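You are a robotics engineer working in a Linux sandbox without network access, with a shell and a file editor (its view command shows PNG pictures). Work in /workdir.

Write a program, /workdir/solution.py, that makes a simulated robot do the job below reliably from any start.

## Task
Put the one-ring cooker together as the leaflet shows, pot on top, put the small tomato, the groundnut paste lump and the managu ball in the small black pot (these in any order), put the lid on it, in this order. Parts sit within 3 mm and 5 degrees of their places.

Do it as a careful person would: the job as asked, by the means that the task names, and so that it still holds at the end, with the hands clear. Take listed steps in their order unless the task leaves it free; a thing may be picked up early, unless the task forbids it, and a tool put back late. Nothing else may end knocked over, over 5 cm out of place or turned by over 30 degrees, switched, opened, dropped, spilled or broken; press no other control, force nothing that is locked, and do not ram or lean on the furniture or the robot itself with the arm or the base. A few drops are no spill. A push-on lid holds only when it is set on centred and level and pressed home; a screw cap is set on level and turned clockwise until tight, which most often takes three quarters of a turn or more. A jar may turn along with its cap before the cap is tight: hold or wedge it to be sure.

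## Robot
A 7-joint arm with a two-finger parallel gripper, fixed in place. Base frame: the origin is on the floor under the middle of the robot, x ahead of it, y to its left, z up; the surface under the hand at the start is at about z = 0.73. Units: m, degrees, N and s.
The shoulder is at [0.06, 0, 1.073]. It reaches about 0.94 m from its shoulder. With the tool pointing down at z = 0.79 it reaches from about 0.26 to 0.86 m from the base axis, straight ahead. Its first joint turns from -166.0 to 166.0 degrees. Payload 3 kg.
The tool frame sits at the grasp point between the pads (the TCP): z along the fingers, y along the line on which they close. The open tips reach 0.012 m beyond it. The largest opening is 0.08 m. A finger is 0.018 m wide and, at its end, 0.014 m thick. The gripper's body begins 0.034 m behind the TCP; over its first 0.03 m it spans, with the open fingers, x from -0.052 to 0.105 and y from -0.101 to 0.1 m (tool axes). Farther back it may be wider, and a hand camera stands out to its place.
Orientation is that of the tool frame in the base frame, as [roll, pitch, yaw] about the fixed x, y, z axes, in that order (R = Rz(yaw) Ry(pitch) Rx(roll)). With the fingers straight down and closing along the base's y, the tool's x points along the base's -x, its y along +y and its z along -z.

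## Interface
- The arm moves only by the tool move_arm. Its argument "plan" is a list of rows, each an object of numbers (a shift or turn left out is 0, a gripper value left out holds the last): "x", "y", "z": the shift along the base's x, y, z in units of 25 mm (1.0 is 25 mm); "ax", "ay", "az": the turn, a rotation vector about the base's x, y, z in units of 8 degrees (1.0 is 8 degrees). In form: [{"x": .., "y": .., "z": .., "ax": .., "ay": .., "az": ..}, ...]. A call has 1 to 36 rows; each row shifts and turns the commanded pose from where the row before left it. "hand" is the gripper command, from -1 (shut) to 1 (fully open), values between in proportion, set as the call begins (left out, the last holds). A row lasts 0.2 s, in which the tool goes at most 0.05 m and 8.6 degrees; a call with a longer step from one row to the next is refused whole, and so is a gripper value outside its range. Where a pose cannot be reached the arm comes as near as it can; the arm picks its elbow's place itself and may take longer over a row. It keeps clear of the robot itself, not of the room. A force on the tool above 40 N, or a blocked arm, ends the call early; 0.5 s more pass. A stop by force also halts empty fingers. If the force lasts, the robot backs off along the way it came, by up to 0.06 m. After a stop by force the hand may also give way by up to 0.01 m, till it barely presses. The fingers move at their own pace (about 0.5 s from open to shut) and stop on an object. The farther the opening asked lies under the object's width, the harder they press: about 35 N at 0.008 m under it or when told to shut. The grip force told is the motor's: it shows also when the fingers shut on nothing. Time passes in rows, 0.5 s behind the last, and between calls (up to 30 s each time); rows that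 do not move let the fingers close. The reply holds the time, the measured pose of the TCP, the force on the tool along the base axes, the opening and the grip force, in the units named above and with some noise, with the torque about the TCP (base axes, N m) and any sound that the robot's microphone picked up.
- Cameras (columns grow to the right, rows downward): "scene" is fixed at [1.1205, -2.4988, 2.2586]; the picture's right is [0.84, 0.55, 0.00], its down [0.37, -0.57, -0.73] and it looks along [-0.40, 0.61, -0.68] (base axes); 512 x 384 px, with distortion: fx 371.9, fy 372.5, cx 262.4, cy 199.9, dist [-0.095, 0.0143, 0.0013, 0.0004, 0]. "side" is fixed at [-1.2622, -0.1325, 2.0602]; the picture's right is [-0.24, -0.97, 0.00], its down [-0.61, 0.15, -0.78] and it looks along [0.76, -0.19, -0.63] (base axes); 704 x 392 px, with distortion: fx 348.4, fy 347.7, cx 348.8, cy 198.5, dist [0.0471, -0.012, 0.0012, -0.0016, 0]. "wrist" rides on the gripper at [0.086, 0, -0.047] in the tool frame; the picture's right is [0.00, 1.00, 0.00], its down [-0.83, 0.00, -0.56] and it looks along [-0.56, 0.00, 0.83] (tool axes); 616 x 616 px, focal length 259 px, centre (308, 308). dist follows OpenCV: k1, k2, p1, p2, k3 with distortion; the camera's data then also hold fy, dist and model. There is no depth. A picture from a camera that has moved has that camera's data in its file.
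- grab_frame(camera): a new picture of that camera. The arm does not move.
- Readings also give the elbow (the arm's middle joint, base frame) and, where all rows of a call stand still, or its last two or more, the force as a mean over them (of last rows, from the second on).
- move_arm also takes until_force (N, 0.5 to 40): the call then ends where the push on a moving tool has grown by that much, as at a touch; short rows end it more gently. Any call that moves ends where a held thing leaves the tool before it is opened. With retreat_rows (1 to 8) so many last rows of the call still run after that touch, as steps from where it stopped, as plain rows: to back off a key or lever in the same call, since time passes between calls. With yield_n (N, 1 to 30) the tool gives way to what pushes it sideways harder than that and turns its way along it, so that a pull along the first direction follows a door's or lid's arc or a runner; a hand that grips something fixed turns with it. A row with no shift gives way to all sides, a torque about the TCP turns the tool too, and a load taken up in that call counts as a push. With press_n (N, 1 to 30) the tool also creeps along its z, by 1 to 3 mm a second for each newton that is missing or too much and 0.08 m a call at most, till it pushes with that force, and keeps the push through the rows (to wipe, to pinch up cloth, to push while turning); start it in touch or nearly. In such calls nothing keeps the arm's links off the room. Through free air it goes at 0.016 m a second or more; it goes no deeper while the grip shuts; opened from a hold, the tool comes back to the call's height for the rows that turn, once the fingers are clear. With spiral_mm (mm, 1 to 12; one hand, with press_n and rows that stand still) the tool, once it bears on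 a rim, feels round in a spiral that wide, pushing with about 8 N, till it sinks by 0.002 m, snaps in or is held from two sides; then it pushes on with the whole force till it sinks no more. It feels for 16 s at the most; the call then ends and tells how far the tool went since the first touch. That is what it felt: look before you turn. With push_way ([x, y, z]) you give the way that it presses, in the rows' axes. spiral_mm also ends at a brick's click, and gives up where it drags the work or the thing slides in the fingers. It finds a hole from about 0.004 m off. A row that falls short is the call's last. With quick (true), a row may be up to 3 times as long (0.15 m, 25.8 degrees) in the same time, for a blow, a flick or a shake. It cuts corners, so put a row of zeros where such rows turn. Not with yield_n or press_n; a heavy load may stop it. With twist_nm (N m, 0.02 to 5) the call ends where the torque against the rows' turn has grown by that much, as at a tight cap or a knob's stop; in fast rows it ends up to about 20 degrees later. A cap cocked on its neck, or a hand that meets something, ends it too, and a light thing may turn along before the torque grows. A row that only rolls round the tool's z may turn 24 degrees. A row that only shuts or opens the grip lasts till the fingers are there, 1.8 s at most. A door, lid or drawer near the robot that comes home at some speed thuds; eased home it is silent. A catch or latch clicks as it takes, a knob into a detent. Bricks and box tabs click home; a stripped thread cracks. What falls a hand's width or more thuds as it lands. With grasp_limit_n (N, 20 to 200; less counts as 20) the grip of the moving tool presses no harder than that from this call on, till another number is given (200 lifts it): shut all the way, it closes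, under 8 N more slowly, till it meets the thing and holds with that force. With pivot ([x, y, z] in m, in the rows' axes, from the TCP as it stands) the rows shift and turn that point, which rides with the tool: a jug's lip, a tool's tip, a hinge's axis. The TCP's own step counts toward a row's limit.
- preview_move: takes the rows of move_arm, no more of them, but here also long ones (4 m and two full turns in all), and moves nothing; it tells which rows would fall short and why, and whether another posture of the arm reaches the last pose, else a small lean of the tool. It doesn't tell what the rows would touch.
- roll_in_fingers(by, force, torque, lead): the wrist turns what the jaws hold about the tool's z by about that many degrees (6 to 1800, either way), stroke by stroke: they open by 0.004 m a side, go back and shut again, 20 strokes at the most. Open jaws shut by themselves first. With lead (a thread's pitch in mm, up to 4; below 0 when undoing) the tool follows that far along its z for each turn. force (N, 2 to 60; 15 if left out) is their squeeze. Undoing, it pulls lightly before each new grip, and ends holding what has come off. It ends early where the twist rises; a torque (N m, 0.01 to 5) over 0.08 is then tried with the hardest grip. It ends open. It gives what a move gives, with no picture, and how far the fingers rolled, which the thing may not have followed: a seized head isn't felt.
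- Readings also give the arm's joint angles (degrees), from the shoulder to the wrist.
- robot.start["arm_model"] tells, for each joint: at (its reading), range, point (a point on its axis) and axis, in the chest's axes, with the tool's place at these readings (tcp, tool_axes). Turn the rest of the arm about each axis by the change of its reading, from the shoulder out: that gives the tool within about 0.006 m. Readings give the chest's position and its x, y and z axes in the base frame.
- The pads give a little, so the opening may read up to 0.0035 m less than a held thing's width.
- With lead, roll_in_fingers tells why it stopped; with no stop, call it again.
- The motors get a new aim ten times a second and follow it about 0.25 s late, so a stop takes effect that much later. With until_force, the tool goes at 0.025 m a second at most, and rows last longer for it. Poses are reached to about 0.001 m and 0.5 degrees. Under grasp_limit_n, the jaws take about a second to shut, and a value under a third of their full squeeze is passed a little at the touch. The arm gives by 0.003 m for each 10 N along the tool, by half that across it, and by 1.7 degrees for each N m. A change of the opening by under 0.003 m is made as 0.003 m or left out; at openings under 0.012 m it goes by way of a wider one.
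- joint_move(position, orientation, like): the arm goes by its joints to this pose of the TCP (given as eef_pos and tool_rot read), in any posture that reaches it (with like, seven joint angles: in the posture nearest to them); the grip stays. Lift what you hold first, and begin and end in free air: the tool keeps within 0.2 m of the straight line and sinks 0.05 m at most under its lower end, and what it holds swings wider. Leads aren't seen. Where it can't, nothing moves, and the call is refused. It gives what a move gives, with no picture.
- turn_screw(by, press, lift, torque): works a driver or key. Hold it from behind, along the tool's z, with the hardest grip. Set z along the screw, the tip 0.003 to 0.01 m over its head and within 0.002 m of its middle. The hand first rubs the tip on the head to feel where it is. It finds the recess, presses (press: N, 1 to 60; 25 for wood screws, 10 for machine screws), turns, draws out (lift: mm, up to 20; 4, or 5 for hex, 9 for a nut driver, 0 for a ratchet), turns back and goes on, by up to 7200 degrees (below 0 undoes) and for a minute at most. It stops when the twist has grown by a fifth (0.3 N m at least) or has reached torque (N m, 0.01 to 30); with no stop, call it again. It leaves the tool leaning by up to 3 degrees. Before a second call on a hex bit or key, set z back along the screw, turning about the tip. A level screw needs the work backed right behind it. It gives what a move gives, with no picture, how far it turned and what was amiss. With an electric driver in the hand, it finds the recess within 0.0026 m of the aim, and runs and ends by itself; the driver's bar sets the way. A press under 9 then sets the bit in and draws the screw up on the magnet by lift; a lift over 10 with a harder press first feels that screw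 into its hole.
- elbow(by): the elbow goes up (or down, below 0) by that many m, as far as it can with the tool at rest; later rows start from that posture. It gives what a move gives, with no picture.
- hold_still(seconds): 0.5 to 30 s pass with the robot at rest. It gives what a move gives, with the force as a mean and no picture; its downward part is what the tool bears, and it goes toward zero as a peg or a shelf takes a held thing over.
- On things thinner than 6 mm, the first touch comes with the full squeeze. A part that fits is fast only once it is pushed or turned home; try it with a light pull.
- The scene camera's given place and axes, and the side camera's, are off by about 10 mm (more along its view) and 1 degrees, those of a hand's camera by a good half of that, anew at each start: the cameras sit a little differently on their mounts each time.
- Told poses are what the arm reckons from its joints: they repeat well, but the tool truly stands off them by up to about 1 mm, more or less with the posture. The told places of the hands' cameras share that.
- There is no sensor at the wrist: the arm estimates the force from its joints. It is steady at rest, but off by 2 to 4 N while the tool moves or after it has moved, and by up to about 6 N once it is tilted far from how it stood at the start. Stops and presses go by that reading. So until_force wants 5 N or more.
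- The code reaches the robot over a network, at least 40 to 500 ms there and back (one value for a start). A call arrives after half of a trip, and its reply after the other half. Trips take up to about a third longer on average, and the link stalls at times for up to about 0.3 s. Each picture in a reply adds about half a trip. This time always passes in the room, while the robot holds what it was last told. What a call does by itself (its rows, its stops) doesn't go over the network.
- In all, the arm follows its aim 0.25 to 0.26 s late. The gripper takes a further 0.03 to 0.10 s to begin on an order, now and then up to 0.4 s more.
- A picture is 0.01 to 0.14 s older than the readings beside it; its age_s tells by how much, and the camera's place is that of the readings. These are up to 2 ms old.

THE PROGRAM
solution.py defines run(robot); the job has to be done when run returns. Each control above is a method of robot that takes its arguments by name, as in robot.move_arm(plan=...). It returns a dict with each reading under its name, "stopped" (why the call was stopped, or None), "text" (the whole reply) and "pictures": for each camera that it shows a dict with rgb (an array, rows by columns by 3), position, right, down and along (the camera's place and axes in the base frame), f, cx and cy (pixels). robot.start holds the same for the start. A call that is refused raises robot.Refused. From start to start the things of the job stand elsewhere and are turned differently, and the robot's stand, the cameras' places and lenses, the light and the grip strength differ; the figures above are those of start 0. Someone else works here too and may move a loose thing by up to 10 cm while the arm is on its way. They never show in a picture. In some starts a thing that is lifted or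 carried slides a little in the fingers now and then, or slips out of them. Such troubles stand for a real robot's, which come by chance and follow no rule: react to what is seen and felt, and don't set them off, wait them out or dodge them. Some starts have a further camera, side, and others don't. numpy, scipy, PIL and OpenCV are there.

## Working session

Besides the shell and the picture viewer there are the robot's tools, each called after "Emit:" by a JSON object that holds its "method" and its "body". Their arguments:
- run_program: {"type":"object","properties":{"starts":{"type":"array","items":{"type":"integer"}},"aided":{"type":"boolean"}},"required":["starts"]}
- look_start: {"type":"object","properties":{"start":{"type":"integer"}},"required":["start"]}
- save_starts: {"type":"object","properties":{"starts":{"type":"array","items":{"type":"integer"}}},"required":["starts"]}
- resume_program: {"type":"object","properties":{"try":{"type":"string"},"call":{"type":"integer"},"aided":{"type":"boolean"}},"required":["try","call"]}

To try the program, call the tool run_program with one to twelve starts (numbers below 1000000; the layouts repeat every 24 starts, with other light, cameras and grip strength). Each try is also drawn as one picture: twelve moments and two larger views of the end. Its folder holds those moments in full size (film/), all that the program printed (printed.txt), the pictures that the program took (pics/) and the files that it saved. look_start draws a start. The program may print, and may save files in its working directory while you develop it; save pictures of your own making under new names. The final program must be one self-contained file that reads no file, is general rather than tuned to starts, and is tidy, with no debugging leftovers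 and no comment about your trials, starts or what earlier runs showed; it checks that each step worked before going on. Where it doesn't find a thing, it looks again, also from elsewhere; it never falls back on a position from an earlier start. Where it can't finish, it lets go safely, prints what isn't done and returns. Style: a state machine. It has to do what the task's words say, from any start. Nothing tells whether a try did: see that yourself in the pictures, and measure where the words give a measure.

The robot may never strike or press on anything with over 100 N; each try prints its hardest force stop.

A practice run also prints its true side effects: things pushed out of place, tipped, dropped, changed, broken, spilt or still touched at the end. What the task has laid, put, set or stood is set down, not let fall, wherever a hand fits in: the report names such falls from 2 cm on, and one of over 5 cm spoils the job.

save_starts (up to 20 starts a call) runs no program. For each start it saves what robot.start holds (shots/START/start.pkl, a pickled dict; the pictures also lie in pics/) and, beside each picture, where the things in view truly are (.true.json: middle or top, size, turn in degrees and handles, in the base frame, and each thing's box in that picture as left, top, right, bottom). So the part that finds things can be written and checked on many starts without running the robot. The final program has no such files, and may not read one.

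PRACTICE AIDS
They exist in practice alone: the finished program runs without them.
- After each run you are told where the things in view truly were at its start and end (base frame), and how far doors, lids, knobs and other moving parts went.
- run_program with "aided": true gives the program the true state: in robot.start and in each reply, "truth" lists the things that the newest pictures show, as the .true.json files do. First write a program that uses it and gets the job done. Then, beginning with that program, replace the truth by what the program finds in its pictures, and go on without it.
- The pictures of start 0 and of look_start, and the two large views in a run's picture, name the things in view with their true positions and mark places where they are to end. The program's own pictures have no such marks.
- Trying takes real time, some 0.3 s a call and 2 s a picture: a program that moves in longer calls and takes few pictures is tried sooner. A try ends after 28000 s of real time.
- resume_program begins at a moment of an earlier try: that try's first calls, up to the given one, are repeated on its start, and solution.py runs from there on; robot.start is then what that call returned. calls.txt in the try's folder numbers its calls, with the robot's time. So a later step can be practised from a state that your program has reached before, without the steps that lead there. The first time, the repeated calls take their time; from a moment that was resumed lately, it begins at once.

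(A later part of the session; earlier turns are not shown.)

```bash
cd /workdir; cat src/d_plan.py
```

```text
# ------------------------------------------------------------------ room for the hand

class Clutter:
    """Whatever else stands on the table: the space that no picture has shown to be empty."""

    def __init__(self, centre):
        self.sheet = Sheet(centre, 0.7, 0.007)
        self.levels = TABLE + np.arange(0, 0.32, 0.012)
        self.filled = np.ones((self.sheet.size, self.sheet.size, len(self.levels)), bool)
        self.seen = np.zeros(self.filled.shape[:2], bool)

    def carve(self, view, poses):
        """Empties what lies in front of the bare table or above a large known thing in this picture."""
        floor = np.where(view.bare, 0, np.inf).astype(np.float32)
        for kind, pose in sorted(poses.items(), key=lambda item: item[1].p[2] + item[0].height):
            for corners in (pose(solid) for solid in kind.solids):
                pixels = view.project(corners)
                if kind.radius > 0.05 and pixels.min() > -1e4:
                    hull, top = cv2.convexHull(np.int32(pixels)), corners[:, 2].max()
                    cv2.fillConvexPoly(floor, hull, top)
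                    cv2.polylines(floor, [hull], True, top, 7)
        floor = cv2.dilate(np.where(view.clear > 0, floor, np.inf).astype(np.float32), np.ones((7, 7)))
        i, j, k = np.nonzero(self.filled)
        u, v = np.rint(view.project(np.c_[self.sheet.xy[i, j], self.levels[k]])).astype(int).T
        shown = (u >= 0) & (u < floor.shape[1]) & (v >= 0) & (v < floor.shape[0])
        i, j, k, u, v = (a[shown] for a in (i, j, k, u, v))
        self.filled[i, j, k] = self.levels[k] < floor[v, u]
        self.seen |= sample(view.clear, self.sheet.pixels(view, TABLE)) > 0.99

    def forget(self, poses):
        """Takes the known things, and the blind corners beside them, out of the clutter."""
        for kind, pose in poses.items():
            patch = np.zeros(self.filled.shape[:2], np.uint8)
            cv2.fillConvexPoly(patch, cv2.convexHull(self.sheet.index(pose(kind.points))[:, ::-1].astype(np.int32)), 1)
            near = cv2.distanceTransform(1 - patch, cv2.DIST_L2, 3) * self.sheet.cell < (0.05 if kind in FOODS else 0.025)
            self.filled &= ~(near[..., None] & (self.levels < pose.p[2] + kind.height + 0.04))

    def lean_leaflet(self, cooker):
        """Empties the space over the leaflet, which leans back behind the cooker."""
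        x, y = ((self.sheet.xy - cooker.p[:2]) @ cooker.R[:2, :2]).transpose(2, 0, 1)
        foot = x[self.filled[..., 0] & (x > 0.11) & (abs(y) < 0.18)].min(initial=0.2)
        face = TABLE + 0.02 + LEAFLET_SLOPE * (x - foot)
        self.filled &= ~(((x >= foot) & (abs(y) < 0.28))[..., None] & (self.levels > face[..., None]))

    def table(self):
        """Which cells lie well within the table's edges."""
        table = np.zeros(self.seen.shape, np.uint8)
        bare = cv2.erode(np.uint8(~self.filled[..., 0]), np.ones((3, 3)))
        _, patches, stats, _ = cv2.connectedComponentsWithStats(bare)
        largest = patches == 1 + stats[1:, cv2.CC_STAT_AREA].argmax()
        cv2.fillConvexPoly(table, cv2.convexHull(cv2.findNonZero(np.uint8(largest))), 1)
        return cv2.erode(table & self.seen, np.ones((13, 13)))

    def heights(self):
        """The top of the clutter that stands on the table, for each cell."""
        stack = np.cumprod(self.filled, axis=2).sum(2) * self.table()
        return np.where(stack > 0, self.levels[stack.astype(int) - 1] + 0.006, 0)


def lattice(xs, ys, z, pitch=0.01):
    return np.array(list(product(*(np.linspace(a, b, int((b - a) / pitch) + 2) for a, b in (xs, ys)), [z])))


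HAND_BODY = np.vstack([lattice((-0.022, 0.022), (-0.101, 0.101), -0.034),
                       lattice((0.022, 0.105), (-0.045, 0.045), -0.034),
                       *[lattice((x, x), (-0.101, 0.101), z) for x, z in ((0.034, -0.045), (-0.034, -0.045))],
                       *[lattice((x, x), (-0.101, 0.101), z) for x in (-0.034, 0.034) for z in (-0.075, -0.1)],
                       lattice((-0.052, -0.052), (-0.06, 0.06), -0.055), lattice((0.11, 0.11), (-0.045, 0.045), -0.08),
                       lathe((0.055, -0.11), (0.06, -0.14), (0.06, -0.17), count=16)])
ARM_BALL = lathe((0.018, -0.059), (0.044, -0.044), (0.062, 0), count=10)
FULL_STRETCH = 0.717


def finger_points(opening):
    one = np.vstack([lattice((-0.009, 0.009), (opening / 2, opening / 2 + thick), z, 0.005)
                     for thick, z in ((0.013, 0.012), (0.016, -0.005), (0.022, -0.02), (0.028, -0.034))])
    return np.vstack([one, one * [1, -1, 1]])


def flange_of(tool):
    return tool.p - 0.207 * tool.R[:, 2]


def wrist_of(tool, forearm):
    """The point in which the wrist's axes cross, for a direction of the forearm."""
    return flange_of(tool) - 0.088 * across(forearm, tool.R[:, 2])


def stretch(tool):
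    """How near to the shoulder the wrist can be."""
    return np.linalg.norm(wrist_of(tool, flange_of(tool) - SHOULDER) - SHOULDER)


def posture(tool, lean):
    """The wrist and the forearm's direction, with the elbow leaning by an angle to the right of the top."""
    forearm = flange_of(tool) - SHOULDER
    for _ in range(3):
        wrist = wrist_of(tool, forearm)
        span = np.linalg.norm(wrist - SHOULDER)
        line = (wrist - SHOULDER) / span
        bend = np.arccos(min(1, (span ** 2 + 0.393 ** 2 - 0.327 ** 2) / (2 * span * 0.393))) + 0.212
        forearm = np.cos(bend) * line - np.sin(bend) * turn(lean * line) @ across(UP, line)
    return wrist, forearm


def swivel(tool, elbow):
    """The angle by which the elbow leans to the right of the top of its circle."""
    lean = 0
    for _ in range(3):
        line = posture(tool, lean)[0] - SHOULDER
        top, out = across(UP, line), across(elbow - SHOULDER, line)
        lean = np.degrees(np.arctan2(np.cross(top, out) @ line / np.linalg.norm(line), top @ out))
    return lean


def last_joint(tool):
    """How far the last joint stands from the middle of its range, and the lean of the elbow that keeps it within."""
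    spun = wrap(azimuth(tool.p) + 45 - Pose(tool.p, tool.R @ FINGERS_DOWN).yaw)
    for lean in -np.sign(spun) * np.arange(0, 61, 15):
        x, y, along = posture(tool, lean)[1] @ tool.R
        straight = along > 0.98 and not lean  # then the forearm shares the turn
        if straight or abs(spun + wrap(np.degrees(np.arctan2(y, -x)) + 45 - spun)) < 163:
            return abs(spun), lean
    return np.inf, 0


def spin_and_lean(tool):
    """The tool's spin, counted within the last joint's range, and its lean in its own axes."""
    swing = Rotation.align_vectors([tool.R[:, 2]], [-UP])[0].as_matrix()
    middle = azimuth(tool.p) + 45
    spin = middle + wrap(Pose(tool.p, swing.T @ tool.R @ FINGERS_DOWN).yaw - middle)
    return spin, Rotation.from_matrix(hand_pose(tool.p, spin).R.T @ tool.R).as_rotvec(degrees=True)


def course(tool):
    """A pose as azimuth, radius, height, spin, pitch and roll: what changes evenly on a move."""
    spin, (roll, pitch, _) = spin_and_lean(tool)
    return np.array([azimuth(tool.p), gap(tool.p, SHOULDER), tool.p[2], spin, pitch, roll])


def between(start, end, shares):
    """Poses on the way from one to another, on an arc round the shoulder and drawn in where out of reach."""
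    a, b, path = course(start), course(end), []
    for share in shares:
        heading, radius, z, *angles = a + share * (b - a)
        excess = stretch(hand_pose(polar(heading, radius, z), *angles)) - FULL_STRETCH - 0.001
        path.append(hand_pose(polar(heading, radius - 1.1 * max(0, excess), z), *angles))
    return path


def arm_points(tool, leans):
    """Points on the underside of the hand's body, the wrist and the forearm, which bulges to the left."""
    middles = [flange_of(tool)]
    for lean in leans:
        wrist, forearm = posture(tool, lean)
        left = np.cross(across(forearm, tool.R[:, 2]), tool.R[:, 2])
        middles += [wrist + aside * left - back * forearm
                    for aside, back in ((0, 0), (0.045, 0), (0.09, 0), (0.06, 0.1), (0.02, 0.2))]
    return np.vstack([tool(HAND_BODY), *(middle + ARM_BALL for middle in middles)])


class Terrain:
    """The height of everything on the table, swollen by a few margins."""
    MARGINS = (0.003, 0.006, 0.012, 0.021)

    def __init__(self, clutter, poses):
        self.sheet = Sheet(clutter.sheet.xy.mean((0, 1)), 0.7, 0.003)
        cells = tuple(clutter.sheet.index(self.sheet.xy).transpose(2, 0, 1))
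        height = np.float32(clutter.heights()[cells])
        for kind, pose in poses.items():
            for corners in (pose(solid) for solid in kind.solids):
                layer = np.zeros_like(height)
                cv2.fillConvexPoly(layer, cv2.convexHull(self.sheet.index(corners)[:, ::-1].astype(np.int32)),
                                   corners[:, 2].max())
                if kind is POT:
                    layer[np.linalg.norm(self.sheet.xy - pose.p[:2], axis=2) < POT_MOUTH] = pose.p[2] + POT_FLOOR
                if kind in FOODS:
                    out = np.linalg.norm(self.sheet.xy - pose.p[:2], axis=2) / kind.radius
                    layer -= kind.height / 2 * (1 - np.sqrt(1 - np.minimum(out, 1) ** 2))
                np.maximum(height, layer, out=height)
        self.bare = np.uint8(height == 0) & clutter.table()[cells]
        sizes = [2 * round(margin / self.sheet.cell) + 1 for margin in self.MARGINS]
        self.swollen = np.array([cv2.dilate(height, cv2.getStructuringElement(cv2.MORPH_ELLIPSE, (size, size))) + margin
                                 for size, margin in zip(sizes, self.MARGINS)])

    def shortfall(self, points):
        """How far the points would have to rise to keep each margin."""
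        i, j = self.sheet.index(points).T
        return (self.swollen[:, i, j] - points[:, 2]).max(1)

    def clearings(self, near):
        """The roomiest places of bare table that are handy to the arm and to a point: [(cost, point)]."""
        room = cv2.distanceTransform(self.bare, cv2.DIST_L2, 3)[::8, ::8] * self.sheet.cell
        points = [np.r_[xy, TABLE] for xy in self.sheet.xy[::8, ::8][room > 0.055]]
        costs = [60 * max(0, 0.09 - space) + 3 * gap(point, near) + 30 * max(0, abs(gap(point, SHOULDER) - 0.62) - 0.16)
                 for point, space in zip(points, room[room > 0.055])]
        return [(costs[k], points[k]) for k in np.argsort(costs)[:40]]

    def cost(self, tool, opening):
        """How awkward a pose of the hand is; infinite where it is out of reach or touches something."""
        reach = max(stretch(tool), stretch(tool.raised(0.08)))
        if reach > FULL_STRETCH or tool(HAND_BODY)[:, 2].min() < TABLE + 0.009:
            return np.inf
        twist, lean = last_joint(tool)
        body, tips = self.shortfall(arm_points(tool, [lean])) > 0, self.shortfall(tool(finger_points(opening))) > 0
        if twist > 158 or body[0] or tips[0]:
            return np.inf
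        strain = max(0, reach - 0.695) * 60 + max(0, twist - 125) * 0.05 + abs(lean) * 0.02
        return body @ (0, 3, 1.5, 0.7) + tips @ (0, 2, 1, 0.4) + strain


# ------------------------------------------------------------------ ways to hold the things

PITCHES = (-15, -8, 0, 8, 15, 22, 29, 36, 43)


@dataclass
class Grasp:
    """The hand's pose in a thing's frame.

    Once lifted, the thing sags by an angle about the tool's x; with `drag` it is only drawn that way over the table.
    """
    hand: Pose
    opening: float
    cost: float
    sag: float = 0
    drag: np.ndarray = None

    @property
    def grip(self):
        pivot = Pose(np.array([0, 0, -0.022]))
        return pivot @ Pose(np.zeros(3), turn([self.sag, 0, 0])) @ pivot.inverse() @ self.hand.inverse()


def pinches(contact, lowest, opening, spins, pitches, rolls=(0,)):
    """Grasps with the pads' lower middle on a point of the thing and their tips above `lowest`."""
    for spin, pitch, roll in product(spins, pitches, rolls):
        hand = hand_pose(contact, spin, pitch, roll) @ Pose(np.array([0, 0, -0.005]))
        hand = hand.raised(max(0, lowest - hand(finger_points(opening))[:, 2].min()))
        yield Grasp(hand, opening, 0.025 * abs(pitch) + 0.5 * abs(roll))


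def ways_to_hold():
    spins, pitches = range(0, 360, 10), PITCHES
    ways = {CROWN: [*pinches((0, 0, 0.0125), 0.007, 0.074, spins, pitches, (-3, 0, 3))],
            CAP: [*pinches((0, 0, 0.0105), 0.005, 0.072, spins, pitches, (-3, 0, 3))],
            LID: [*pinches((0, 0, 0.030), 0.0225, 0.052, spins, pitches)], SUPPORT: [], POT: []}
    for kind in FOODS:
        ways[kind] = [*pinches((0, 0, 0.0175), 0.004, 2 * kind.radius + 0.014, spins, pitches[:7])]
    for kind, middle in zip(UPTURNED, (0.0065, 0.004)):
        steep, flat = (pinches((0, 0, middle), 0.0015, 0.074, spins, each, (-3, 0, 3)) for each in ((43, 50), pitches[:7]))
        ways[kind] = [*steep, *(Grasp(way.hand, way.opening, way.cost + 8) for way in flat)]
    for side in range(0, 360, 90):
        ways[SUPPORT] += pinches(0.046 * unit(side) + 0.036 * UP, 0, 0.026, (side, side + 180), pitches[1:7])
    for side, camera in product([*range(40, 141, 10), *range(220, 321, 10)], (90, -90)):
        hand = hand_pose(POT_RIM * unit(side) + (POT_HEIGHT - 0.018) * UP, side + camera)
        ways[POT].append(Grasp(hand, 0.03, 0.015 * abs(wrap(side - camera / 90 * 50, 180)), 5.1 * np.sign(camera)))
    return ways


def presses(kind):
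    """Poses of the shut hand, in a round thing's frame, with the fingertips on its top: in the middle or on the near side."""
    spots = {CAP: [(0, 0.015), (0.008, 0.015)], LID: [(0, LID.height), (0.06, 0.014)]}.get(kind, [(0, kind.height)])
    for spin, pitch, roll in product(range(0, 360, 12), PITCHES, (0, 8, -8, 15, -15, 22, -22, 26, -26, 29, -29)):
        hand = hand_pose((0, 0, 0), spin, pitch, roll)
        tips = hand(finger_points(0))
        lowest = tips[tips[:, 2] < tips[:, 2].min() + 0.002].mean(0)
        if kind is CROWN:  # its top is a hollow, which the tips hook into
            lowest = np.r_[hand([0, 0, 0.012])[:2], tips[:, 2].min() + 0.007]
        pointing = unit(np.degrees(np.arctan2(hand.R[1, 2], hand.R[0, 2])))
        for off, height in spots:
            contact = height * UP - off * pointing
            yield Grasp(hand.moved(contact - lowest), 0, 0.02 * abs(pitch) + 0.06 * abs(roll) + 0.7 * (off > 0))


@dataclass
class Seat:
    """Where a part belongs: centred on its parents, so high above the first one's foot and so turned against it."""
    parents: tuple
    height: float
    yaw: float = 0
    period: float = 0


SEATS = {CROWN: Seat((COOKER,), 0.062, 0, 15), CAP: Seat((CROWN,), 0.014), SUPPORT: Seat((COOKER,), DECK, 0, 90),
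         POT: Seat((COOKER, SUPPORT), 0.104, 90, 180), LID: Seat((POT,), 0.072)}
HELD_WIDTH = {CROWN: 0.057, UPTURNED_CROWN: 0.057, CAP: 0.0545, UPTURNED_CAP: 0.0545,
              SUPPORT: 0.0055, POT: 0.005, LID: 0.031}
# For each food: an opening that clears it, the squeeze that holds it, and the most that it is to bear.
FOOD_HOLD = {TOMATO: (0.051, 1.15, 6), MANAGU: (0.0554, 1.15, 6), PASTE: (0.051, 0.78, 2.3)}


def seat(kind, poses, yaw):
    """The pose in which a part belongs that is nearest to the given yaw."""
    place = SEATS[kind]
    base, middle = poses[place.parents[0]], np.mean([poses[parent].p for parent in place.parents], axis=0)
    if place.period:
        yaw += wrap(base.yaw + place.yaw - yaw, place.period)
    return level([*middle[:2], base.p[2] + place.height], yaw)


def release_opening(kind):
    return 2 * kind.radius + 0.006 if kind in FOODS else HELD_WIDTH[kind] + 0.015


def stands(kind, hand, near, terrain):
    """Poses of the hand that stand an upturned disc on its rim, with room ahead for it to topple: [(cost, pose)].

    If the hand holds it too upright for that, they lay it down where it can be taken better.
    """
    steep, found = hand.tilt < 142, []
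    for (cost, point), spin in product(terrain.clearings(near), range(0, 360, 20)):
        disc = level(point, spin)
        if steep:
            tool = hand_pose(point + 0.035 * unit(spin), spin, -30)
            disc = tool @ hand.inverse()
        tool = (disc @ hand).raised(TABLE - disc(kind.points)[:, 2].min())
        found.append((cost + terrain.cost(tool.raised(0.006), release_opening(kind)), tool))
    return found


def landings(kind, hand, poses, terrain):
    """Poses of the hand in which the thing it holds is at its place: [(cost, pose)]."""
    opening = release_opening(kind)
    if kind in UPTURNED:
        return stands(kind, hand, poses[kind].p, terrain)
    if kind not in FOODS:
        tools = [seat(kind, poses, yaw) @ hand for yaw in range(0, 360, SEATS[kind].period or 15)]
        return [(terrain.cost(tool, opening), tool) for tool in tools]
    pot, found = poses[POT], []
    others = [poses[other].p for other in FOODS if other is not kind and other in poses and in_pot(poses[other], pot)]
    for radius, side, lift in product((0.02, 0.031, 0.035), range(0, 360, 10), (0, 0.014)):
        point = pot.p + radius * unit(side) + (POT_HEIGHT - 0.0305 + lift) * UP
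        gaps = np.array([gap(point, other) for other in others])
        crowding = 1000 * np.maximum(0, 0.053 - gaps).sum() + 400 * abs(gaps - 0.056).sum() + 400 * (0.035 - radius)
        for spin in range(side, side + 360, 180 if radius > 0.03 else 90):
            tool = hand_pose(point, spin)
            found.append((crowding + 800 * lift + terrain.cost(tool, opening), tool))
    return found


def looking_at(point, distance, spin, pitch=0.0):
    """The pose of the hand that shows a point in the middle of the picture."""
    aim = hand_pose(point, spin, pitch)
    return aim @ Pose(-CAMERA - distance * np.array([-0.562, 0, 0.827]))
```

```bash
cd /workdir; cat src/a_geometry.py src/b_models.py
```

```text
"""Builds the one-ring cooker as its leaflet shows, fills the pot and puts the lid on.

Things are found in the wrist camera's pictures by their colours, and measured by fitting the
outlines of simple models. A state machine takes them one by one: locate, plan, approach, grasp,
carry, set down, verify. Units: m, N and degrees.
"""
from collections import Counter
from dataclasses import dataclass, field
from enum import Enum, auto
from functools import cached_property
from itertools import product

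import cv2
import numpy as np
from scipy.spatial import ConvexHull
from scipy.spatial.transform import Rotation

TABLE = 0.73
SHOULDER = np.array([0.06, 0.0, 1.073])
CAMERA = np.array([0.0858, 0.0, -0.047])
UP = np.array([0.0, 0.0, 1.0])
FINGERS_DOWN = np.diag([-1.0, 1.0, -1.0])


# ------------------------------------------------------------------ geometry

def unit(angle):
    return np.array([np.cos(np.radians(angle)), np.sin(np.radians(angle)), 0.0])


def wrap(angle, period=360.0):
    return (angle + period / 2) % period - period / 2


def turn(vector):
    return Rotation.from_rotvec(vector, degrees=True).as_matrix()


def across(vector, axis):
    """The direction of the part of a vector that is square to an axis."""
    rest = vector - vector @ axis / (axis @ axis) * axis
    return rest / np.linalg.norm(rest)


def azimuth(point):
    return np.degrees(np.arctan2(point[1] - SHOULDER[1], point[0] - SHOULDER[0]))


def polar(angle, radius, z):
    return np.array([*(SHOULDER + radius * unit(angle))[:2], z])


def gap(a, b):
    return np.linalg.norm(a[:2] - b[:2])


@dataclass
class Pose:
    p: np.ndarray
    R: np.ndarray = field(default_factory=lambda: np.eye(3))

    def __matmul__(self, other):
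        return Pose(self(other.p), self.R @ other.R)

    def __call__(self, points):
        return np.asarray(points) @ self.R.T + self.p

    def inverse(self):
        back = np.linalg.inv(self.R)
        return Pose(-back @ self.p, back)

    def moved(self, shift):
        return Pose(self.p + shift, self.R)

    def raised(self, height):
        return self.moved(height * UP)

    def angle_to(self, other):
        return np.degrees(Rotation.from_matrix(other.R @ self.R.T).magnitude())

    @property
    def yaw(self):
        return np.degrees(np.arctan2(self.R[1, 0] - self.R[0, 1], self.R[0, 0] + self.R[1, 1]))

    @property
    def tilt(self):
        return np.degrees(np.arccos(np.clip(self.R[2, 2], -1, 1)))


def level(point, yaw=0.0):
    return Pose(np.array(point, float), turn(yaw * UP))


def hand_pose(point, spin, pitch=0.0, roll=0.0):
    """The tool spun about the vertical, pitched (camera up) and rolled over one finger."""
    return Pose(np.array(point, float), turn(spin * UP) @ FINGERS_DOWN @ turn([roll, pitch, 0]))


def ring(radius, z, count=48):
    angles = np.arange(count) * 2 * np.pi / count
    return np.c_[radius * np.cos(angles), radius * np.sin(angles), np.full(count, z)]


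def lathe(*profile, count=48):
    return np.vstack([ring(radius, z, count) for radius, z in profile])


def box(xs, ys, zs, rounding=0.0):
    corners = np.array(list(product(xs, ys, zs)), float)
    if not rounding:
        return corners
    signs = np.sign(corners - corners.mean(0))
    ways = np.array([w for w in product((0, 0.5, 1), repeat=3) if max(w) == 1])
    ways /= np.linalg.norm(ways, axis=1, keepdims=True)
    return (corners[:, None] + signs[:, None] * rounding * (ways - 1)).reshape(-1, 3)


def ball(width, height):
    """A ball that has sagged a little: its lower half is fuller than its upper."""
    angles = np.radians(np.arange(-75, 76, 15))
    power = np.where(angles < 0, 0.6, 1)
    rise = np.sign(angles) * abs(np.sin(angles)) ** power
    return lathe(*zip(width / 2 * np.cos(angles) ** power, height / 2 * (1 + rise)), count=24)


def around(count, *clouds):
    return [cloud @ turn(360 / count * k * UP).T for k in range(count) for cloud in clouds]


# ------------------------------------------------------------------ what the things look like

# Colours beside the table's, as log(G/R), log(B/G), log(G): mean and spread.
PAINTS = {
    'table': ((-0.01, 0.01, 0.0), (0.04, 0.04, 0.35)),
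    'steel': ((-0.17, 0.22, 0.1), (0.035, 0.045, 0.3)),
    'black': ((-0.12, 0.25, -1.15), (0.08, 0.13, 0.4)),
    'brown': ((-0.54, -0.13, -0.5), (0.08, 0.11, 0.3)),
    'white': ((-0.20, 0.11, 0.3), (0.035, 0.04, 0.3)),
    'red': ((-1.05, -0.23, -0.7), (0.22, 0.15, 0.3)),
    'leaf': ((-0.04, -0.12, -0.6), (0.06, 0.09, 0.25)),
    'tan': ((-0.38, -0.07, 0.08), (0.04, 0.05, 0.25)),
}

# Weights of R, G and B under which the inside of an outline is brighter than its outside.
BLUER, DULLER, DARKER, REDDER = (0, 0, 1), (0, 0, -1), (-1, -1, 0), (1, -1, 0)


def band(inner, outer):
    return lambda x, y: (np.hypot(x, y) >= inner) & (np.hypot(x, y) <= outer)


def frame(inner, outer):
    return lambda x, y: np.abs(np.maximum(abs(x), abs(y)) - (inner + outer) / 2) <= (outer - inner) / 2


def bars(start, end, half_width, both=False):
    def along_x(x, y):
        return (abs(x) >= start) & (abs(x) <= end) & (abs(y) <= half_width)
    return lambda x, y: along_x(x, y) | (both & along_x(y, x))


@dataclass
class Edge:
    """A convex point cloud whose outline, moved out by `swell`, shows in a picture up to the height `below`."""
    cloud: np.ndarray
    contrast: tuple
    swell: float = 0.0
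    below: float = 1.0


def holds(cloud, other):
    middle = (other.min(0) + other.max(0)) / 2
    return bool(np.all((middle > cloud.min(0) - 0.002) & (middle < cloud.max(0) + 0.002)))


class Kind:
    """A thing's model, with its origin in the middle of its foot.

    solids: convex point clouds that make up its body.
    edges: the outlines by which it is measured; it strays from them by about `roughness`.
    marks: (paint, height, region) as seen from above; 'ground' is whatever it rests on.
    period: the turn after which it looks the same; 0 for a round thing.
    """

    def __init__(self, name, solids, edges, marks, period=0, roughness=0.0003):
        self.name, self.solids, self.edges, self.marks = name, solids, edges, marks
        self.period, self.roughness = period, roughness
        self.points = np.vstack(solids)
        self.height = self.points[:, 2].max()
        self.radius = np.hypot(*self.points[:, :2].T).max()
        self.faces = [np.unique(ConvexHull(s).equations.round(6), axis=0) for s in solids]
        self.apart = [[not (holds(s, e.cloud) or holds(e.cloud, s)) for s in solids] for e in edges]


def food(name, paint, contrast, width, height, roughness):
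    marks = [(paint, 0.7 * height, band(0, 0.018)), ('ground', 0.5 * height, band(0.033, 0.042))]
    return Kind(name, [ball(width, height)], [Edge(ball(width, height), contrast)], marks, roughness=roughness)


BOARD, DECK, RING_TOP = 0.008, 0.058, 0.070
POT_RIM, POT_MOUTH, POT_HEIGHT, POT_FLOOR = 0.0773, 0.075, 0.078, 0.004
POT_HANDLE = ([(0.083, -0.0219, 0.066), (0.095, -0.0213, 0.0664)], [(0.103, -0.011, 0.0669), (0.103, 0.011, 0.0669)],
              [(0.095, 0.0213, 0.0664), (0.083, 0.0219, 0.066)])
LEAFLET_SLOPE = 2.2
LID_KNOB = lathe((0.0155, 0.031), (0.0155, 0.039))

COOKER = Kind(
    'cooker',
    solids=[box((-0.105, 0.105), (-0.105, 0.105), (0, DECK)),
            *around(4, box((0.083, 0.097), (-0.097, 0.097), (DECK, 0.064))),
            box((-0.135, -0.105), (-0.02, 0.02), (0.008, 0.048)),
            lathe((0.029, DECK), (0.029, RING_TOP), count=16),
            box((0.036, 0.044), (-0.004, 0.004), (DECK, 0.079))],
    edges=[Edge(np.vstack([box((-0.105, 0.105), (-0.105, 0.105), (0.008, DECK), rounding=0.009),
                           *around(4, box((0.09, 0.097), (-0.085, 0.085), (0.06, 0.0635)))]), REDDER),
           Edge(ring(0.0292, RING_TOP), BLUER)],
    marks=[('brown', DECK, frame(0.088, 0.102)), ('ground', 0.03, frame(0.125, 0.145))], period=90)
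CROWN = Kind(
    'burner crown',
    solids=[lathe((0.02, 0), (0.029, 0.008), (0.029, 0.021), count=16)],
    edges=[Edge(ring(0.0283, 0.021), BLUER), Edge(ring(0.0185, 0.021), DULLER)],
    marks=[('steel', 0.021, band(0, 0.027)), ('ground', 0.015, band(0.034, 0.044))], roughness=0.0009)
CAP = Kind(
    'burner cap',
    solids=[lathe((0.017, 0), (0.028, 0.006), (0.028, 0.015), count=16)],
    edges=[Edge(lathe((0.0278, 0.007), (0.0278, 0.0133)), DARKER)],
    marks=[('black', 0.014, band(0, 0.025)), ('ground', 0.01, band(0.033, 0.043))])
UPTURNED_CROWN = Kind(
    'upturned burner crown',
    solids=[lathe((0.029, 0), (0.029, 0.013), (0.02, 0.021), count=16)],
    edges=[Edge(lathe((0.0283, 0.006), (0.0283, 0.013)), BLUER)],
    marks=[('steel', 0.015, band(0, 0.027)), ('ground', 0.01, band(0.034, 0.044))], roughness=0.0006)
UPTURNED_CAP = Kind(
    'upturned burner cap',
    solids=[lathe((0.028, 0), (0.028, 0.008), (0.017, 0.015), count=16)],
    edges=[Edge(lathe((0.0278, 0.0015), (0.0278, 0.0078)), DARKER)],
    marks=[('black', 0.008, band(0, 0.025)), ('ground', 0.005, band(0.033, 0.043))])
SUPPORT = Kind(
    'pan support',
    solids=around(4, box((0.079, 0.085), (-0.085, 0.085), (0, 0.006)),
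                  box((0.034, 0.085), (-0.003, 0.003), (0.034, 0.046)),
                  box((0.079, 0.085), (-0.003, 0.003), (0.006, 0.034))),
    edges=[Edge(bar, DARKER) for bar in around(4, box((0.0785, 0.0848), (-0.085, 0.085), (0.0003, 0.006), 0.001),
                                               box((0.035, 0.0845), (-0.0025, 0.0025), (0.0345, 0.0455), 0.001))],
    marks=[('black', 0.004, frame(0.079, 0.085)), ('black', 0.042, bars(0.038, 0.08, 0.003, both=True)),
           ('ground', 0.004, frame(0.05, 0.07))], period=90)
POT = Kind(
    'pot',
    solids=[lathe((0.075, 0), (0.079, POT_HEIGHT), count=24),
            *around(2, box((0.078, 0.107), (-0.026, 0.026), (0.06, 0.072)))],
    edges=[Edge(ring(0.0755, 0.0776, 96), DULLER),
           Edge(lathe((0.0716, 0.0005), (0.0746, 0.008), (0.08, POT_HEIGHT)), DARKER, below=0.066),
           *[Edge(wire, DARKER, swell=0.0042) for wire in around(2, *POT_HANDLE)]],
    marks=[('black', POT_HEIGHT, band(0, 0.072)), ('ground', POT_HEIGHT, band(0.085, 0.097)),
           ('black', 0.068, bars(0.099, 0.107, 0.02))], period=180)
LID = Kind(
    'lid',
    solids=[lathe((0.072, 0), (0.081, 0.007), (0.081, 0.01), (0.016, 0.022), count=24), LID_KNOB[::3]],
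    edges=[Edge(ring(0.0812, 0.0088), BLUER), Edge(LID_KNOB, DARKER)],
    marks=[('steel', 0.012, band(0.045, 0.076)), ('black', 0.039, band(0, 0.012)),
           ('ground', 0.009, band(0.086, 0.098))])
TOMATO = food('tomato', 'red', REDDER, 0.049, 0.039, 0.001)
PASTE = food('groundnut paste', 'tan', (1, 0, -1), 0.048, 0.0335, 0.0012)
MANAGU = food('managu ball', 'leaf', (0, 0.6, -1), 0.051, 0.0365, 0.0016)
FOODS = (MANAGU, TOMATO, PASTE)
JOB = (CROWN, CAP, SUPPORT, POT, *FOODS, LID)
UPTURNED = (UPTURNED_CROWN, UPTURNED_CAP)
OTHER_SIDE = {CROWN: UPTURNED_CROWN, UPTURNED_CROWN: CROWN, CAP: UPTURNED_CAP, UPTURNED_CAP: CAP}
```

```bash
cd /workdir; cat src/c_vision.py; cat dev/build.py dev/harness.py
```

```text
# ------------------------------------------------------------------ pictures

def fingers(opening):
    """The two fingers as point clouds in the tool frame."""
    y = opening / 2
    one = np.vstack([box((-0.009, 0.009), (y, y + 0.012), (-0.01, 0.011)),
                     box((-0.011, 0.011), (y + 0.004, y + 0.026), (-0.04, -0.034))])
    return [one, one * [1, -1, 1]]


def camera_pose(picture):
    u, _, v = np.linalg.svd(np.array([picture[k] for k in ('right', 'down', 'along')]).T)
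    return Pose(np.array(picture['position'], float), u @ v)


class Lens:
    """What all pictures share: the camera's true pose in its told frame, and the table's colour."""

    def __init__(self):
        self.mount = Pose(np.zeros(3))
        self.calibrated = False
        self.table = None


class View:
    """One picture of the wrist camera."""

    def __init__(self, picture, tool, opening, lens):
        self.told = camera_pose(picture)
        self.tool, self.opening, self.lens, self.f = tool, opening, lens, picture['f']
        self.centre = np.array([picture['cx'], picture['cy']]) - 0.5
        self.rgb = np.asarray(picture['rgb'], np.float32)
        self.mask_hand()

    @property
    def camera(self):
        return self.told @ self.lens.mount

    def project(self, points):
        q = self.camera.inverse()(points)
        return np.where(q[..., 2:] > 0.01, q[..., :2] / np.maximum(q[..., 2:], 0.01) * self.f + self.centre, -1e4)

    def mask_hand(self):
        hand = np.zeros(self.rgb.shape[:2], np.uint8)
        for part in (*fingers(self.opening), box((-0.03, 0.022), (-0.1, 0.1), (-0.036, -0.035))):
            cv2.fillConvexPoly(hand, cv2.convexHull(np.int32(self.project(self.tool(part)))), 1)
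        size = 11 if self.lens.calibrated else 55
        self.clear = 1 - np.float32(cv2.dilate(hand, np.ones((size, size), np.uint8)))

    @cached_property
    def colour(self):
        r, g, b = cv2.split(np.log(cv2.GaussianBlur(self.rgb, (0, 0), 0.7) + 4))
        return np.dstack([g - r, b - g, g])

    @cached_property
    def paints(self):
        """For every pixel, how likely each paint is."""
        colour = self.colour - np.float32(self.lens.table)
        odds = {paint: (1 + np.square((colour - np.float32(mean)) / np.float32(spread)).sum(2) / 8) ** -5
                for paint, (mean, spread) in PAINTS.items()}
        total = sum(odds.values()) + 0.004
        return {paint: value / total for paint, value in odds.items()}

    @cached_property
    def bare(self):
        """Where the bare table shows: green, smooth and wide, unlike a steel rod that mirrors it."""
        fine, coarse = (cv2.GaussianBlur(self.colour[..., 2], (0, 0), blur) for blur in (1, 2.5))
        green = self.paints['table'] + self.paints['leaf'] > 0.4
        smooth = abs(fine - coarse) < 0.03
        fringe = cv2.dilate(np.uint8(~green), np.ones((11, 11))) > 0
        return cv2.morphologyEx(np.uint8(green & (smooth | fringe)), cv2.MORPH_OPEN, np.ones((9, 9))) > 0


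def sample(image, pixels, method=cv2.INTER_LINEAR):
    """The image at a grid of pixels; 0 outside it."""
    return cv2.remap(image, np.float32(pixels), None, method)


def hidden(eye, points, pose, faces, margin=0.0015):
    """Which points a convex solid covers as seen from the eye."""
    into = pose.inverse()
    start = into(eye)
    outside = faces[:, :3] @ start + faces[:, 3] - margin
    rate = (into(points) - start) @ faces[:, :3].T
    when = -outside / np.where(abs(rate) < 1e-9, 1e-9, rate)
    return np.where(rate < 0, when, 0).max(1) < np.where(rate >= 0, when, 1).min(1).clip(max=1)


def through_mouth(eye, points, pot):
    """Which points inside the pot show through its mouth."""
    start, ends = pot.inverse()(eye), pot.inverse()(points)
    crossing = start + (ends - start) * (POT_HEIGHT - start[2]) / (ends[:, 2:] - start[2])
    return np.hypot(*crossing[:, :2].T) < POT_MOUTH - 0.003


def in_pot(pose, pot):
    return gap(pose.p, pot.p) < 0.065 and pot.p[2] - 0.01 < pose.p[2] < pot.p[2] + 0.045


def outline(view, cloud, swell):
    """Points along a convex cloud's outline, with their pixels and outward normals."""
    corners = view.project(cloud)
    if corners.min() <= -1e4:
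        return np.zeros((0, 3)), np.zeros((0, 2)), np.zeros((0, 2))
    first = cv2.convexHull(np.float32(corners), returnPoints=False)[:, 0]
    second = np.roll(first, -1)
    sides = corners[second] - corners[first]
    lengths = np.linalg.norm(sides, axis=1)
    ends = np.cumsum(lengths)
    walk = np.arange(1, ends[-1], np.clip(0.002 * view.f / np.linalg.norm(cloud - view.camera.p, axis=1).min(), 2.5, 6))
    k = np.searchsorted(ends, walk)
    share = ((ends[k] - walk) / lengths[k])[:, None]
    points = cloud[first[k]] * share + cloud[second[k]] * (1 - share)
    outward = np.cross(cloud[second[k]] - cloud[first[k]], points - view.camera.p)
    points += swell * outward / np.linalg.norm(outward, axis=1, keepdims=True)
    return points, view.project(points), sides[k, ::-1] * [1, -1] / lengths[k, None]


def find_edges(view, pixels, normals, contrast, span):
    """How far along each normal, within `span` pixels, the edge lies (nan where there is none)."""
    steps = np.arange(-np.ceil(span) - 2.5, np.ceil(span) + 2.6, 0.5)
    across = pixels[:, None] + steps[None, :, None] * normals[:, None]
    sideways = normals[:, None, ::-1] * [1, -1]
    colours = np.mean([sample(view.rgb, across + k * sideways, cv2.INTER_CUBIC) for k in (-1, 0, 1)], axis=0)
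    profile = colours @ np.float32(contrast / np.linalg.norm(contrast))
    drop = (profile[:, :-8] + profile[:, 2:-6] - profile[:, 6:-2] - profile[:, 8:]) / 2
    before, slope, after = (profile[:, k:k - 8] - profile[:, k + 2:k - 6] for k in (2, 3, 4))
    peaks, steps = (slope >= before) & (slope >= after) & (slope > 2) & (drop > 6), steps[4:-4]
    best = (peaks * np.sqrt(abs(slope)) / (1 + (steps / span) ** 2)).argmax(1)
    a, b, c = (values[np.arange(len(best)), best] for values in (before, slope, after))
    return np.where(peaks.any(1), steps[best] + 0.25 * (a - c) / np.minimum(a - 2 * b + c, -1e-6), np.nan)


def trace(view, kind, poses, reach):
    """Pairs the visible outline of a thing with edges in the picture, up to `reach` away.

    Returns the outline's points, pixel normals, edge offsets and the pixels per metre there.
    """
    pose, eye, found = poses[kind], view.camera.p, [np.zeros((0, 7))]
    for edge, apart in zip(kind.edges, kind.apart):
        points, pixels, normals = outline(view, pose(edge.cloud), edge.swell)
        if not len(points):
            continue
        seen = (sample(view.clear, pixels[None])[0] > 0.99) & (abs(pixels - view.centre) < view.centre - 6).all(1)
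        seen &= pose.inverse()(points)[:, 2] < edge.below
        for other, there in poses.items():
            rays = points - eye
            miss = np.linalg.norm(np.cross(rays, there.p - eye), axis=1) / np.linalg.norm(rays, axis=1)
            for k, faces in enumerate(other.faces):
                near = seen & (miss < np.hypot(other.radius, other.height) + 0.002)
                if near.any() and (other is not kind or apart[k]):
                    inside = other is POT and kind in FOODS and in_pot(pose, there)
                    seen[near] = through_mouth(eye, points[near], there) if inside else ~hidden(eye, points[near], there, faces)
        if seen.sum() > 3:
            points, pixels, normals = points[seen], pixels[seen], normals[seen]
            scale = view.f / ((points - eye) @ view.camera.R[:, 2])
            span = np.clip(max(reach, 3 * kind.roughness) * np.median(scale), 1.5, 30)
            offsets = find_edges(view, pixels, normals, edge.contrast, span)
            found.append(np.c_[points, normals, offsets, scale])
    found = np.vstack(found)
    return found[:, :3], found[:, 3:5], found[:, 5], found[:, 6]


NO_TURN = (1e-3, 1e-3, 1e-3)


@dataclass
class Leeway:
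    """How far a pose may be off, along and about the axes of `about` (the thing's own if left out)."""
    shifts: tuple = (0.01, 0.01, 1e-5)
    turns: tuple = NO_TURN
    about: Pose = None

    @property
    def stiffness(self):
        return np.array([*self.shifts, *np.radians(self.turns)]) ** -2.0


def resting(kind):
    return Leeway(turns=(1e-3, 1e-3, 5 if kind.period else 1e-3))


def askew(kind):
    return Leeway((0.01, 0.01, 0.01), (10, 10, 5 if kind.period else 1e-3))


def agreement(views, kind, poses):
    """The share of a thing's visible outline that lies on an edge, and how many points were tried."""
    traces = [trace(view, kind, poses, 0.001) for view in views]
    hits = np.concatenate([abs(offsets) < 2 * np.hypot(0.4, kind.roughness * scale) for _, _, offsets, scale in traces])
    return hits.sum() / max(len(hits), 25), len(hits)


def paint_share(views, kind, pose):
    """How much of the thing's main paint shows where it is taken to be."""
    paint, height, region = kind.marks[0]
    patch = Sheet((0, 0), kind.radius, 0.002).xy.reshape(-1, 2)
    patch = patch[region(*patch.T)]
    points, amount, shown = pose(np.c_[patch, np.full(len(patch), height)]), 0, 1e-6
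    for view in views:
        pixels = view.project(points)[None]
        amount += (sample(view.paints[paint], pixels) * sample(view.clear, pixels)).sum()
        shown += sample(view.clear, pixels).sum()
    return amount / shown


def fit(views, poses, free, reach, calibrate=False):
    """The poses after the things in `free` (kind: leeway) are moved until their outlines lie on the edges.

    `reach` is how far off they may be. With `calibrate`, the camera's mount is fitted as well.
    """
    poses, lens = dict(poses), views[0].lens
    frames = {kind: leeway.about or poses[kind] for kind, leeway in free.items()}
    mount = Leeway((0.01,) * 3, (1,) * 3) if calibrate else Leeway((1e-7,) * 3)
    stiffness = np.concatenate([leeway.stiffness for leeway in (*free.values(), mount)])
    total = np.zeros(len(stiffness))
    for span in (reach, reach, reach / 2, max(reach / 4, 0.001), 0.001, 0.001):
        table = []
        for (n, kind), view in product(enumerate(free), views):
            points, normals, offsets, scale = trace(view, kind, poses, span)
            q = view.camera.inverse()(points)
            slope = np.c_[normals, -(normals * q[:, :2]).sum(1) / q[:, 2]] * scale[:, None]
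            pull = slope @ view.camera.R.T @ frames[kind].R
            rows = np.zeros((len(points), len(total)))
            rows[:, 6 * n:6 * n + 6] = np.c_[pull, np.cross(frames[kind].inverse()(points), pull)]
            rows[:, -6:] = -np.c_[slope, np.cross(q, slope)]
            table.append(np.c_[rows, offsets, np.hypot(0.4, kind.roughness * scale), span * scale / 4])
        table = np.vstack(table)
        table = table[np.isfinite(table[:, -3])]
        rows, (offsets, noise, spread) = table[:, :-3], table[:, -3:].T
        step = np.zeros(len(total))
        for soften in (3, 2, 1, 1, 1):
            misfit = (offsets - rows @ step) / np.maximum(noise, soften * spread)
            weighted = rows.T * 0.2 / (noise * (1 + misfit ** 2)) ** 2
            step = np.linalg.solve(weighted @ rows + np.diag(stiffness), weighted @ offsets - stiffness * total)
        total += step
        changes = [Pose(change[:3], turn(np.degrees(change[3:]))) for change in step.reshape(-1, 6)]
        for kind, change in zip(free, changes):
            poses[kind] = frames[kind] @ change @ frames[kind].inverse() @ poses[kind]
            frames[kind] = frames[kind] @ change
        if calibrate:
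            lens.mount = lens.mount @ changes[-1]
    return poses


def best_fit(views, poses, kind, guesses):
    """Fits a thing from each guess (pose, leeway, reach, doubt): the share of its outline and the pose of the best."""
    found = []
    for pose, leeway, reach, doubt in guesses:
        fitted = fit(views, poses | {kind: pose}, {kind: leeway}, reach)
        if reach > 0.006:
            fitted = fit(views, fitted, {kind: leeway}, 0.003)
        share = agreement(views, kind, fitted)[0]
        found.append((share - doubt, share, fitted[kind]))
    return max(found, key=lambda option: option[0])[1:]


def by_its_teeth(view, crown):
    """The crown's pose, turned about its axis so that its x lies in a gap between two teeth."""
    angles = np.linspace(0, 2 * np.pi, 480, endpoint=False)
    pixels = view.project(crown(ring(0.0283, CROWN.height, len(angles))))[None]
    light = sample(view.rgb[..., 2], pixels)[0]
    ripple = (light - np.roll(light, 10)) * sample(view.clear, pixels)[0]
    teeth = np.degrees(np.angle(ripple @ np.exp(24j * angles))) / 24
    return crown @ level(np.zeros(3), wrap(teeth + 7.5, 15))


class Sheet:
    """A square grid over the table."""

    def __init__(self, centre, half, cell):
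        self.cell, self.size = cell, 2 * int(half / cell) + 1
        self.corner = np.array(centre[:2]) - self.size // 2 * cell
        self.xy = self.corner + cell * np.indices((self.size, self.size)).transpose(1, 2, 0)

    def index(self, points):
        return np.clip(np.rint((points[..., :2] - self.corner) / self.cell).astype(int), 0, self.size - 1)

    def pixels(self, view, z):
        return view.project(np.dstack([self.xy, np.full(self.xy.shape[:2], z)]))

    def painted(self, views, paints, z):
        """How likely one of the paints is at the height z of each cell, and whether the cell was seen."""
        amount = weight = 0
        for view in views:
            pixels = self.pixels(view, z)
            rise = view.camera.p[2] - z
            steepness = rise / np.hypot(np.linalg.norm(self.xy - view.camera.p[:2], axis=2), rise)
            trust = sample(view.clear, pixels) * steepness ** 4 * (steepness > 0.4)
            amount = amount + trust * sample(sum(view.paints[paint] for paint in paints), pixels)
            weight = weight + trust
        return np.float32(amount / np.maximum(weight, 1e-6)), np.float32(weight > 1e-3)


def spot(views, kind, near, within, rest, ground):
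    """The places that look most like the thing resting at a height on some ground: [(likeness, pose)]."""
    cell = 0.004 if kind.period else 0.003
    sheet, patch = Sheet(near, within + kind.radius + 0.025, cell), Sheet((0, 0), kind.radius + 0.025, cell)
    layers = [sheet.painted(views, ground if paint == 'ground' else [paint], rest + z) for paint, z, _ in kind.marks]
    yaws = np.arange(0, kind.period or 1, 4)
    scores = np.ones((len(yaws), sheet.size, sheet.size))
    for score, yaw in zip(scores, yaws):
        x, y = (patch.xy @ turn(yaw * UP)[:2, :2]).transpose(2, 0, 1)
        for (amount, seen), (_, _, region) in zip(layers, kind.marks):
            stencil = np.float32(region(x, y) / region(x, y).sum())
            hit, shown = (cv2.filter2D(a, -1, stencil, borderType=cv2.BORDER_CONSTANT) for a in (amount * seen, seen))
            score *= hit / np.maximum(shown, 0.6)
    best, found = scores.max(0) * (np.linalg.norm(sheet.xy - near[:2], axis=2) < within), []
    for _ in range(3):
        at = np.unravel_index(best.argmax(), best.shape)
        found.append((best[at], level([*sheet.xy[at], rest], yaws[scores[:, at[0], at[1]].argmax()])))
        best[np.linalg.norm(sheet.xy - sheet.xy[at], axis=2) < 0.045] = 0
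    return found


def has_bore(views, kind, pose):
    """Whether a disc has a dark hole in its middle, as the mill's burrs have."""
    top, depths = pose([0, 0, kind.height]), []
    patch = Sheet(top, 0.012, 0.001)
    middle = np.linalg.norm(patch.xy - top[:2], axis=2) < 0.007
    for view in views:
        pixels, ray = patch.pixels(view, top[2]), view.camera.p - top
        if sample(view.clear, pixels).min() > 0.99 and ray[2] > 0.7 * np.linalg.norm(ray):
            light = sample(view.colour[..., 2], pixels)
            depths.append(np.median(light[~middle]) - light[middle].min())
    return bool(depths) and np.median(depths) > 0.3


def shows_spigot(views, kind, pose):
    """Whether the cap's spigot stands out of its upper face, as it does when the cap is upside down."""
    height, steps = 0.0145 if kind in UPTURNED else 0.02, []
    for view in views:
        pixels = view.project(pose(np.array([ring(radius, height) for radius in (0.012, 0.015, 0.0185)])))
        if sample(view.clear, pixels).min() > 0.99:
            inner, edge, outer = sample(view.colour[..., 2], pixels).mean(1)
            steps.append(edge - outer - 1.17 * max(0, inner - edge))
    return bool(steps) and np.mean(steps) > 0.08


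def table_colour(views):
    """The colour of the table top: what is green beside the hand's grey. None if too little of it shows."""
    colours = np.vstack([view.colour[::4, ::4].reshape(-1, 3) for view in views])
    grey = np.median(np.vstack([view.colour[-40:-10, 100:-100].reshape(-1, 3) for view in views]), axis=0)
    tint = colours - grey
    green = colours[(tint[:, 0] > 0.11) & (tint[:, 1] < 0) & (tint[:, 2] > -1.3)]
    return np.median(green, axis=0) if len(green) > 1500 else None

import sys,glob
src=''.join(open(f).read() for f in sorted(glob.glob('/workdir/src/?_*.py')))
open('/workdir/dev/sol.py','w').write(src)
open('/workdir/solution.py','w').write(src+('' if 'final' in sys.argv else open('/workdir/dev/harness.py').read()))


# ================================================================== development harness
import sys, pickle, time, traceback
_NAMES={'one-ring cooker':COOKER,'burner crown':CROWN,'little burner cap':CAP,'square pan support':SUPPORT,'small black pot':POT,'steel pot lid':LID,'small tomato':TOMATO,'groundnut paste lump':PASTE,'managu ball':MANAGU}
class _Spy:
    def __init__(s,robot):
        s.r=robot; s.start=robot.start; s.Refused=robot.Refused; s.n=0; s.rec=[]; s.truth={}; s.keep(robot.start,'start',{})
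    def keep(s,r,name,kw):
        d={k:v for k,v in r.items() if k not in('pictures','arm_model')}
        d['pictures']={c:{k:v for k,v in p.items() if k!='rgb'} for c,p in (r.get('pictures') or {}).items()}
        s.rec.append((name,d))
        s.fresh=set()
        for t in (r.get('truth') or []) if d['pictures'] else []:
            if t['name'] in _NAMES and 'centre' in t: s.truth[_NAMES[t['name']]]=t; s.fresh.add(_NAMES[t['name']])
    def __getattr__(s,name):
        def call(**kw):
            r=getattr(s.r,name)(**kw); s.n+=1; s.keep(r,name,kw)
            if name=='grab_frame': print(f'  #{s.n} PIC')
            else:
                t=Pose(np.array(r['eef_pos']),Rotation.from_euler('xyz',r['tool_rot'],degrees=True).as_matrix()); c=course(t)
                print(f"  #{s.n} {r['time_s']}s n{len(kw.get('plan',[]))}",{k:round(v,3) for k,v in kw.items() if k!='plan' and np.isscalar(v)} or '',r['eef_pos'],f"s{c[3]-c[0]:.0f} p{c[4]:.1f} r{c[5]:.1f} w{r['opening']} g{r['finger_force']} F{r['force']}",('STOP '+r['stopped'][:70]) if r['stopped'] else '', ' '.join('STOP '+l for l in r['text'].split('\n') if 'leant' in l or 'sound' in l or 'thud' in l), f"el{swivel(t,np.array(r['elbow'])):.0f}" if name=='elbow' or abs(swivel(t,np.array(r['elbow'])))>25 else '', r.get('sound') or r.get('sounds') or '')
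            return r
        return call
def _p(p): return f"{np.round(p.p,4).tolist()} y{p.yaw:.1f} t{p.tilt:.1f}"
def _err(job,k):
    t=job.arm.robot.truth.get(k)
    if t is None or k not in job.poses or k not in job.arm.robot.fresh: return ''
    p=job.poses[k]; c=p([-0.002 if k is COOKER else 0,0,k.height/2 if k is not COOKER else 0.039])
    return f"err{np.round((c-t['centre'])*1000,1).tolist()} dy{wrap(p.yaw-t['yaw'],k.period or 15):.1f} tt{t['tilt']}"
def _ag(v,k,j): return '%.2f/%d'%agreement(v,k,j.poses)+' c%.2f'%paint_share(v,k,j.poses[k])
def _wrap(name,after):
    f=getattr(Job,name)
    def g(self,*a,**kw):
        t=time.process_time(); r=f(self,*a,**kw); after(self,a,r,time.process_time()-t); return r
    setattr(Job,name,g)
def _state(name):
    def after(j,a,r,t):
        print(f"== {name} {j.kind.name if j.kind else ''} -> {r.name} cpu{t:.1f}")
        if name=='survey':
            pickle.dump((j.lens.mount.p,j.lens.mount.R,j.lens.table,j.arm.bias,{k.name:(p.p,p.R) for k,p in j.poses.items()},np.packbits(j.clutter.filled),j.clutter.seen,j.workplace()),open('survey.pkl','wb'))
            print('bias',np.round(j.arm.bias*1000,2),np.round((j.arm.mount.p-CAMERA)*1000,2))
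            print('mount',np.round(j.lens.mount.p*1000,2),np.round(Rotation.from_matrix(j.lens.mount.R).as_rotvec(degrees=True),2))
            j.arm.robot.fresh=set(j.arm.robot.truth)
            for k,p in j.poses.items(): print('   ',k.name,_p(p),_err(j,k))
    _wrap(name,after)
for _s in State:
    if _s is not State.END: _state(_s.name.lower())
_wrap('track',lambda j,a,r,t:print('   track',a[1].name,r,_p(j.poses[a[1]]),_ag(a[0],a[1],j),_err(j,a[1])))
_wrap('locate',lambda j,a,r,t:print('   locate',a[1].name,r,*((_p(j.poses[a[1]]),_ag(a[0],a[1],j),_err(j,a[1])) if r else ())))
_wrap('measure',lambda j,a,r,t:[print('   measure',k.name,_p(j.poses[k]),_ag(a[0],k,j),_err(j,k)) for k in a[1]])
_wrap('still_held',lambda j,a,r,t:print('   held',r,_p(j.poses[j.kind]),'slid',np.round((j.grip.p-j.way.grip.p)*1000,1),_ag([a[0]],j.kind,j),_err(j,j.kind)))
_wrap('seated',lambda j,a,r,t:print('   seated',a[0].name,r,np.round((j.poses[a[0]].p-seat(a[0],j.poses,0).p)*1000,1),_p(j.poses[a[0]])))
_wrap('plan',lambda j,a,r,t:print('   plan',r and (np.round(course(j.poses[j.kind]@r.hand),3).tolist(),round(float(j.terrain(j.kind).cost(j.poses[j.kind]@r.hand,r.opening)),2),r.drag),f'cpu{t:.1f}'))
def run(robot):
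    out=sys.stdout; sys.stdout=open('log.txt','w',buffering=1); spy=_Spy(robot); job=Job(spy)
    try: job.run()
    except Exception: traceback.print_exc(file=sys.stdout); print('CRASH',file=out)
    pickle.dump(spy.rec,open('rec.pkl','wb')); sys.stdout=out
    print('done',len(job.done),'calls',spy.n,{f'{s.name}:{k.name if k else ""}':n for (s,k),n in job.visits.items() if n>1 and s in VISITS or s in(State.SEARCH,State.RECOVER,State.NUDGE)})
```

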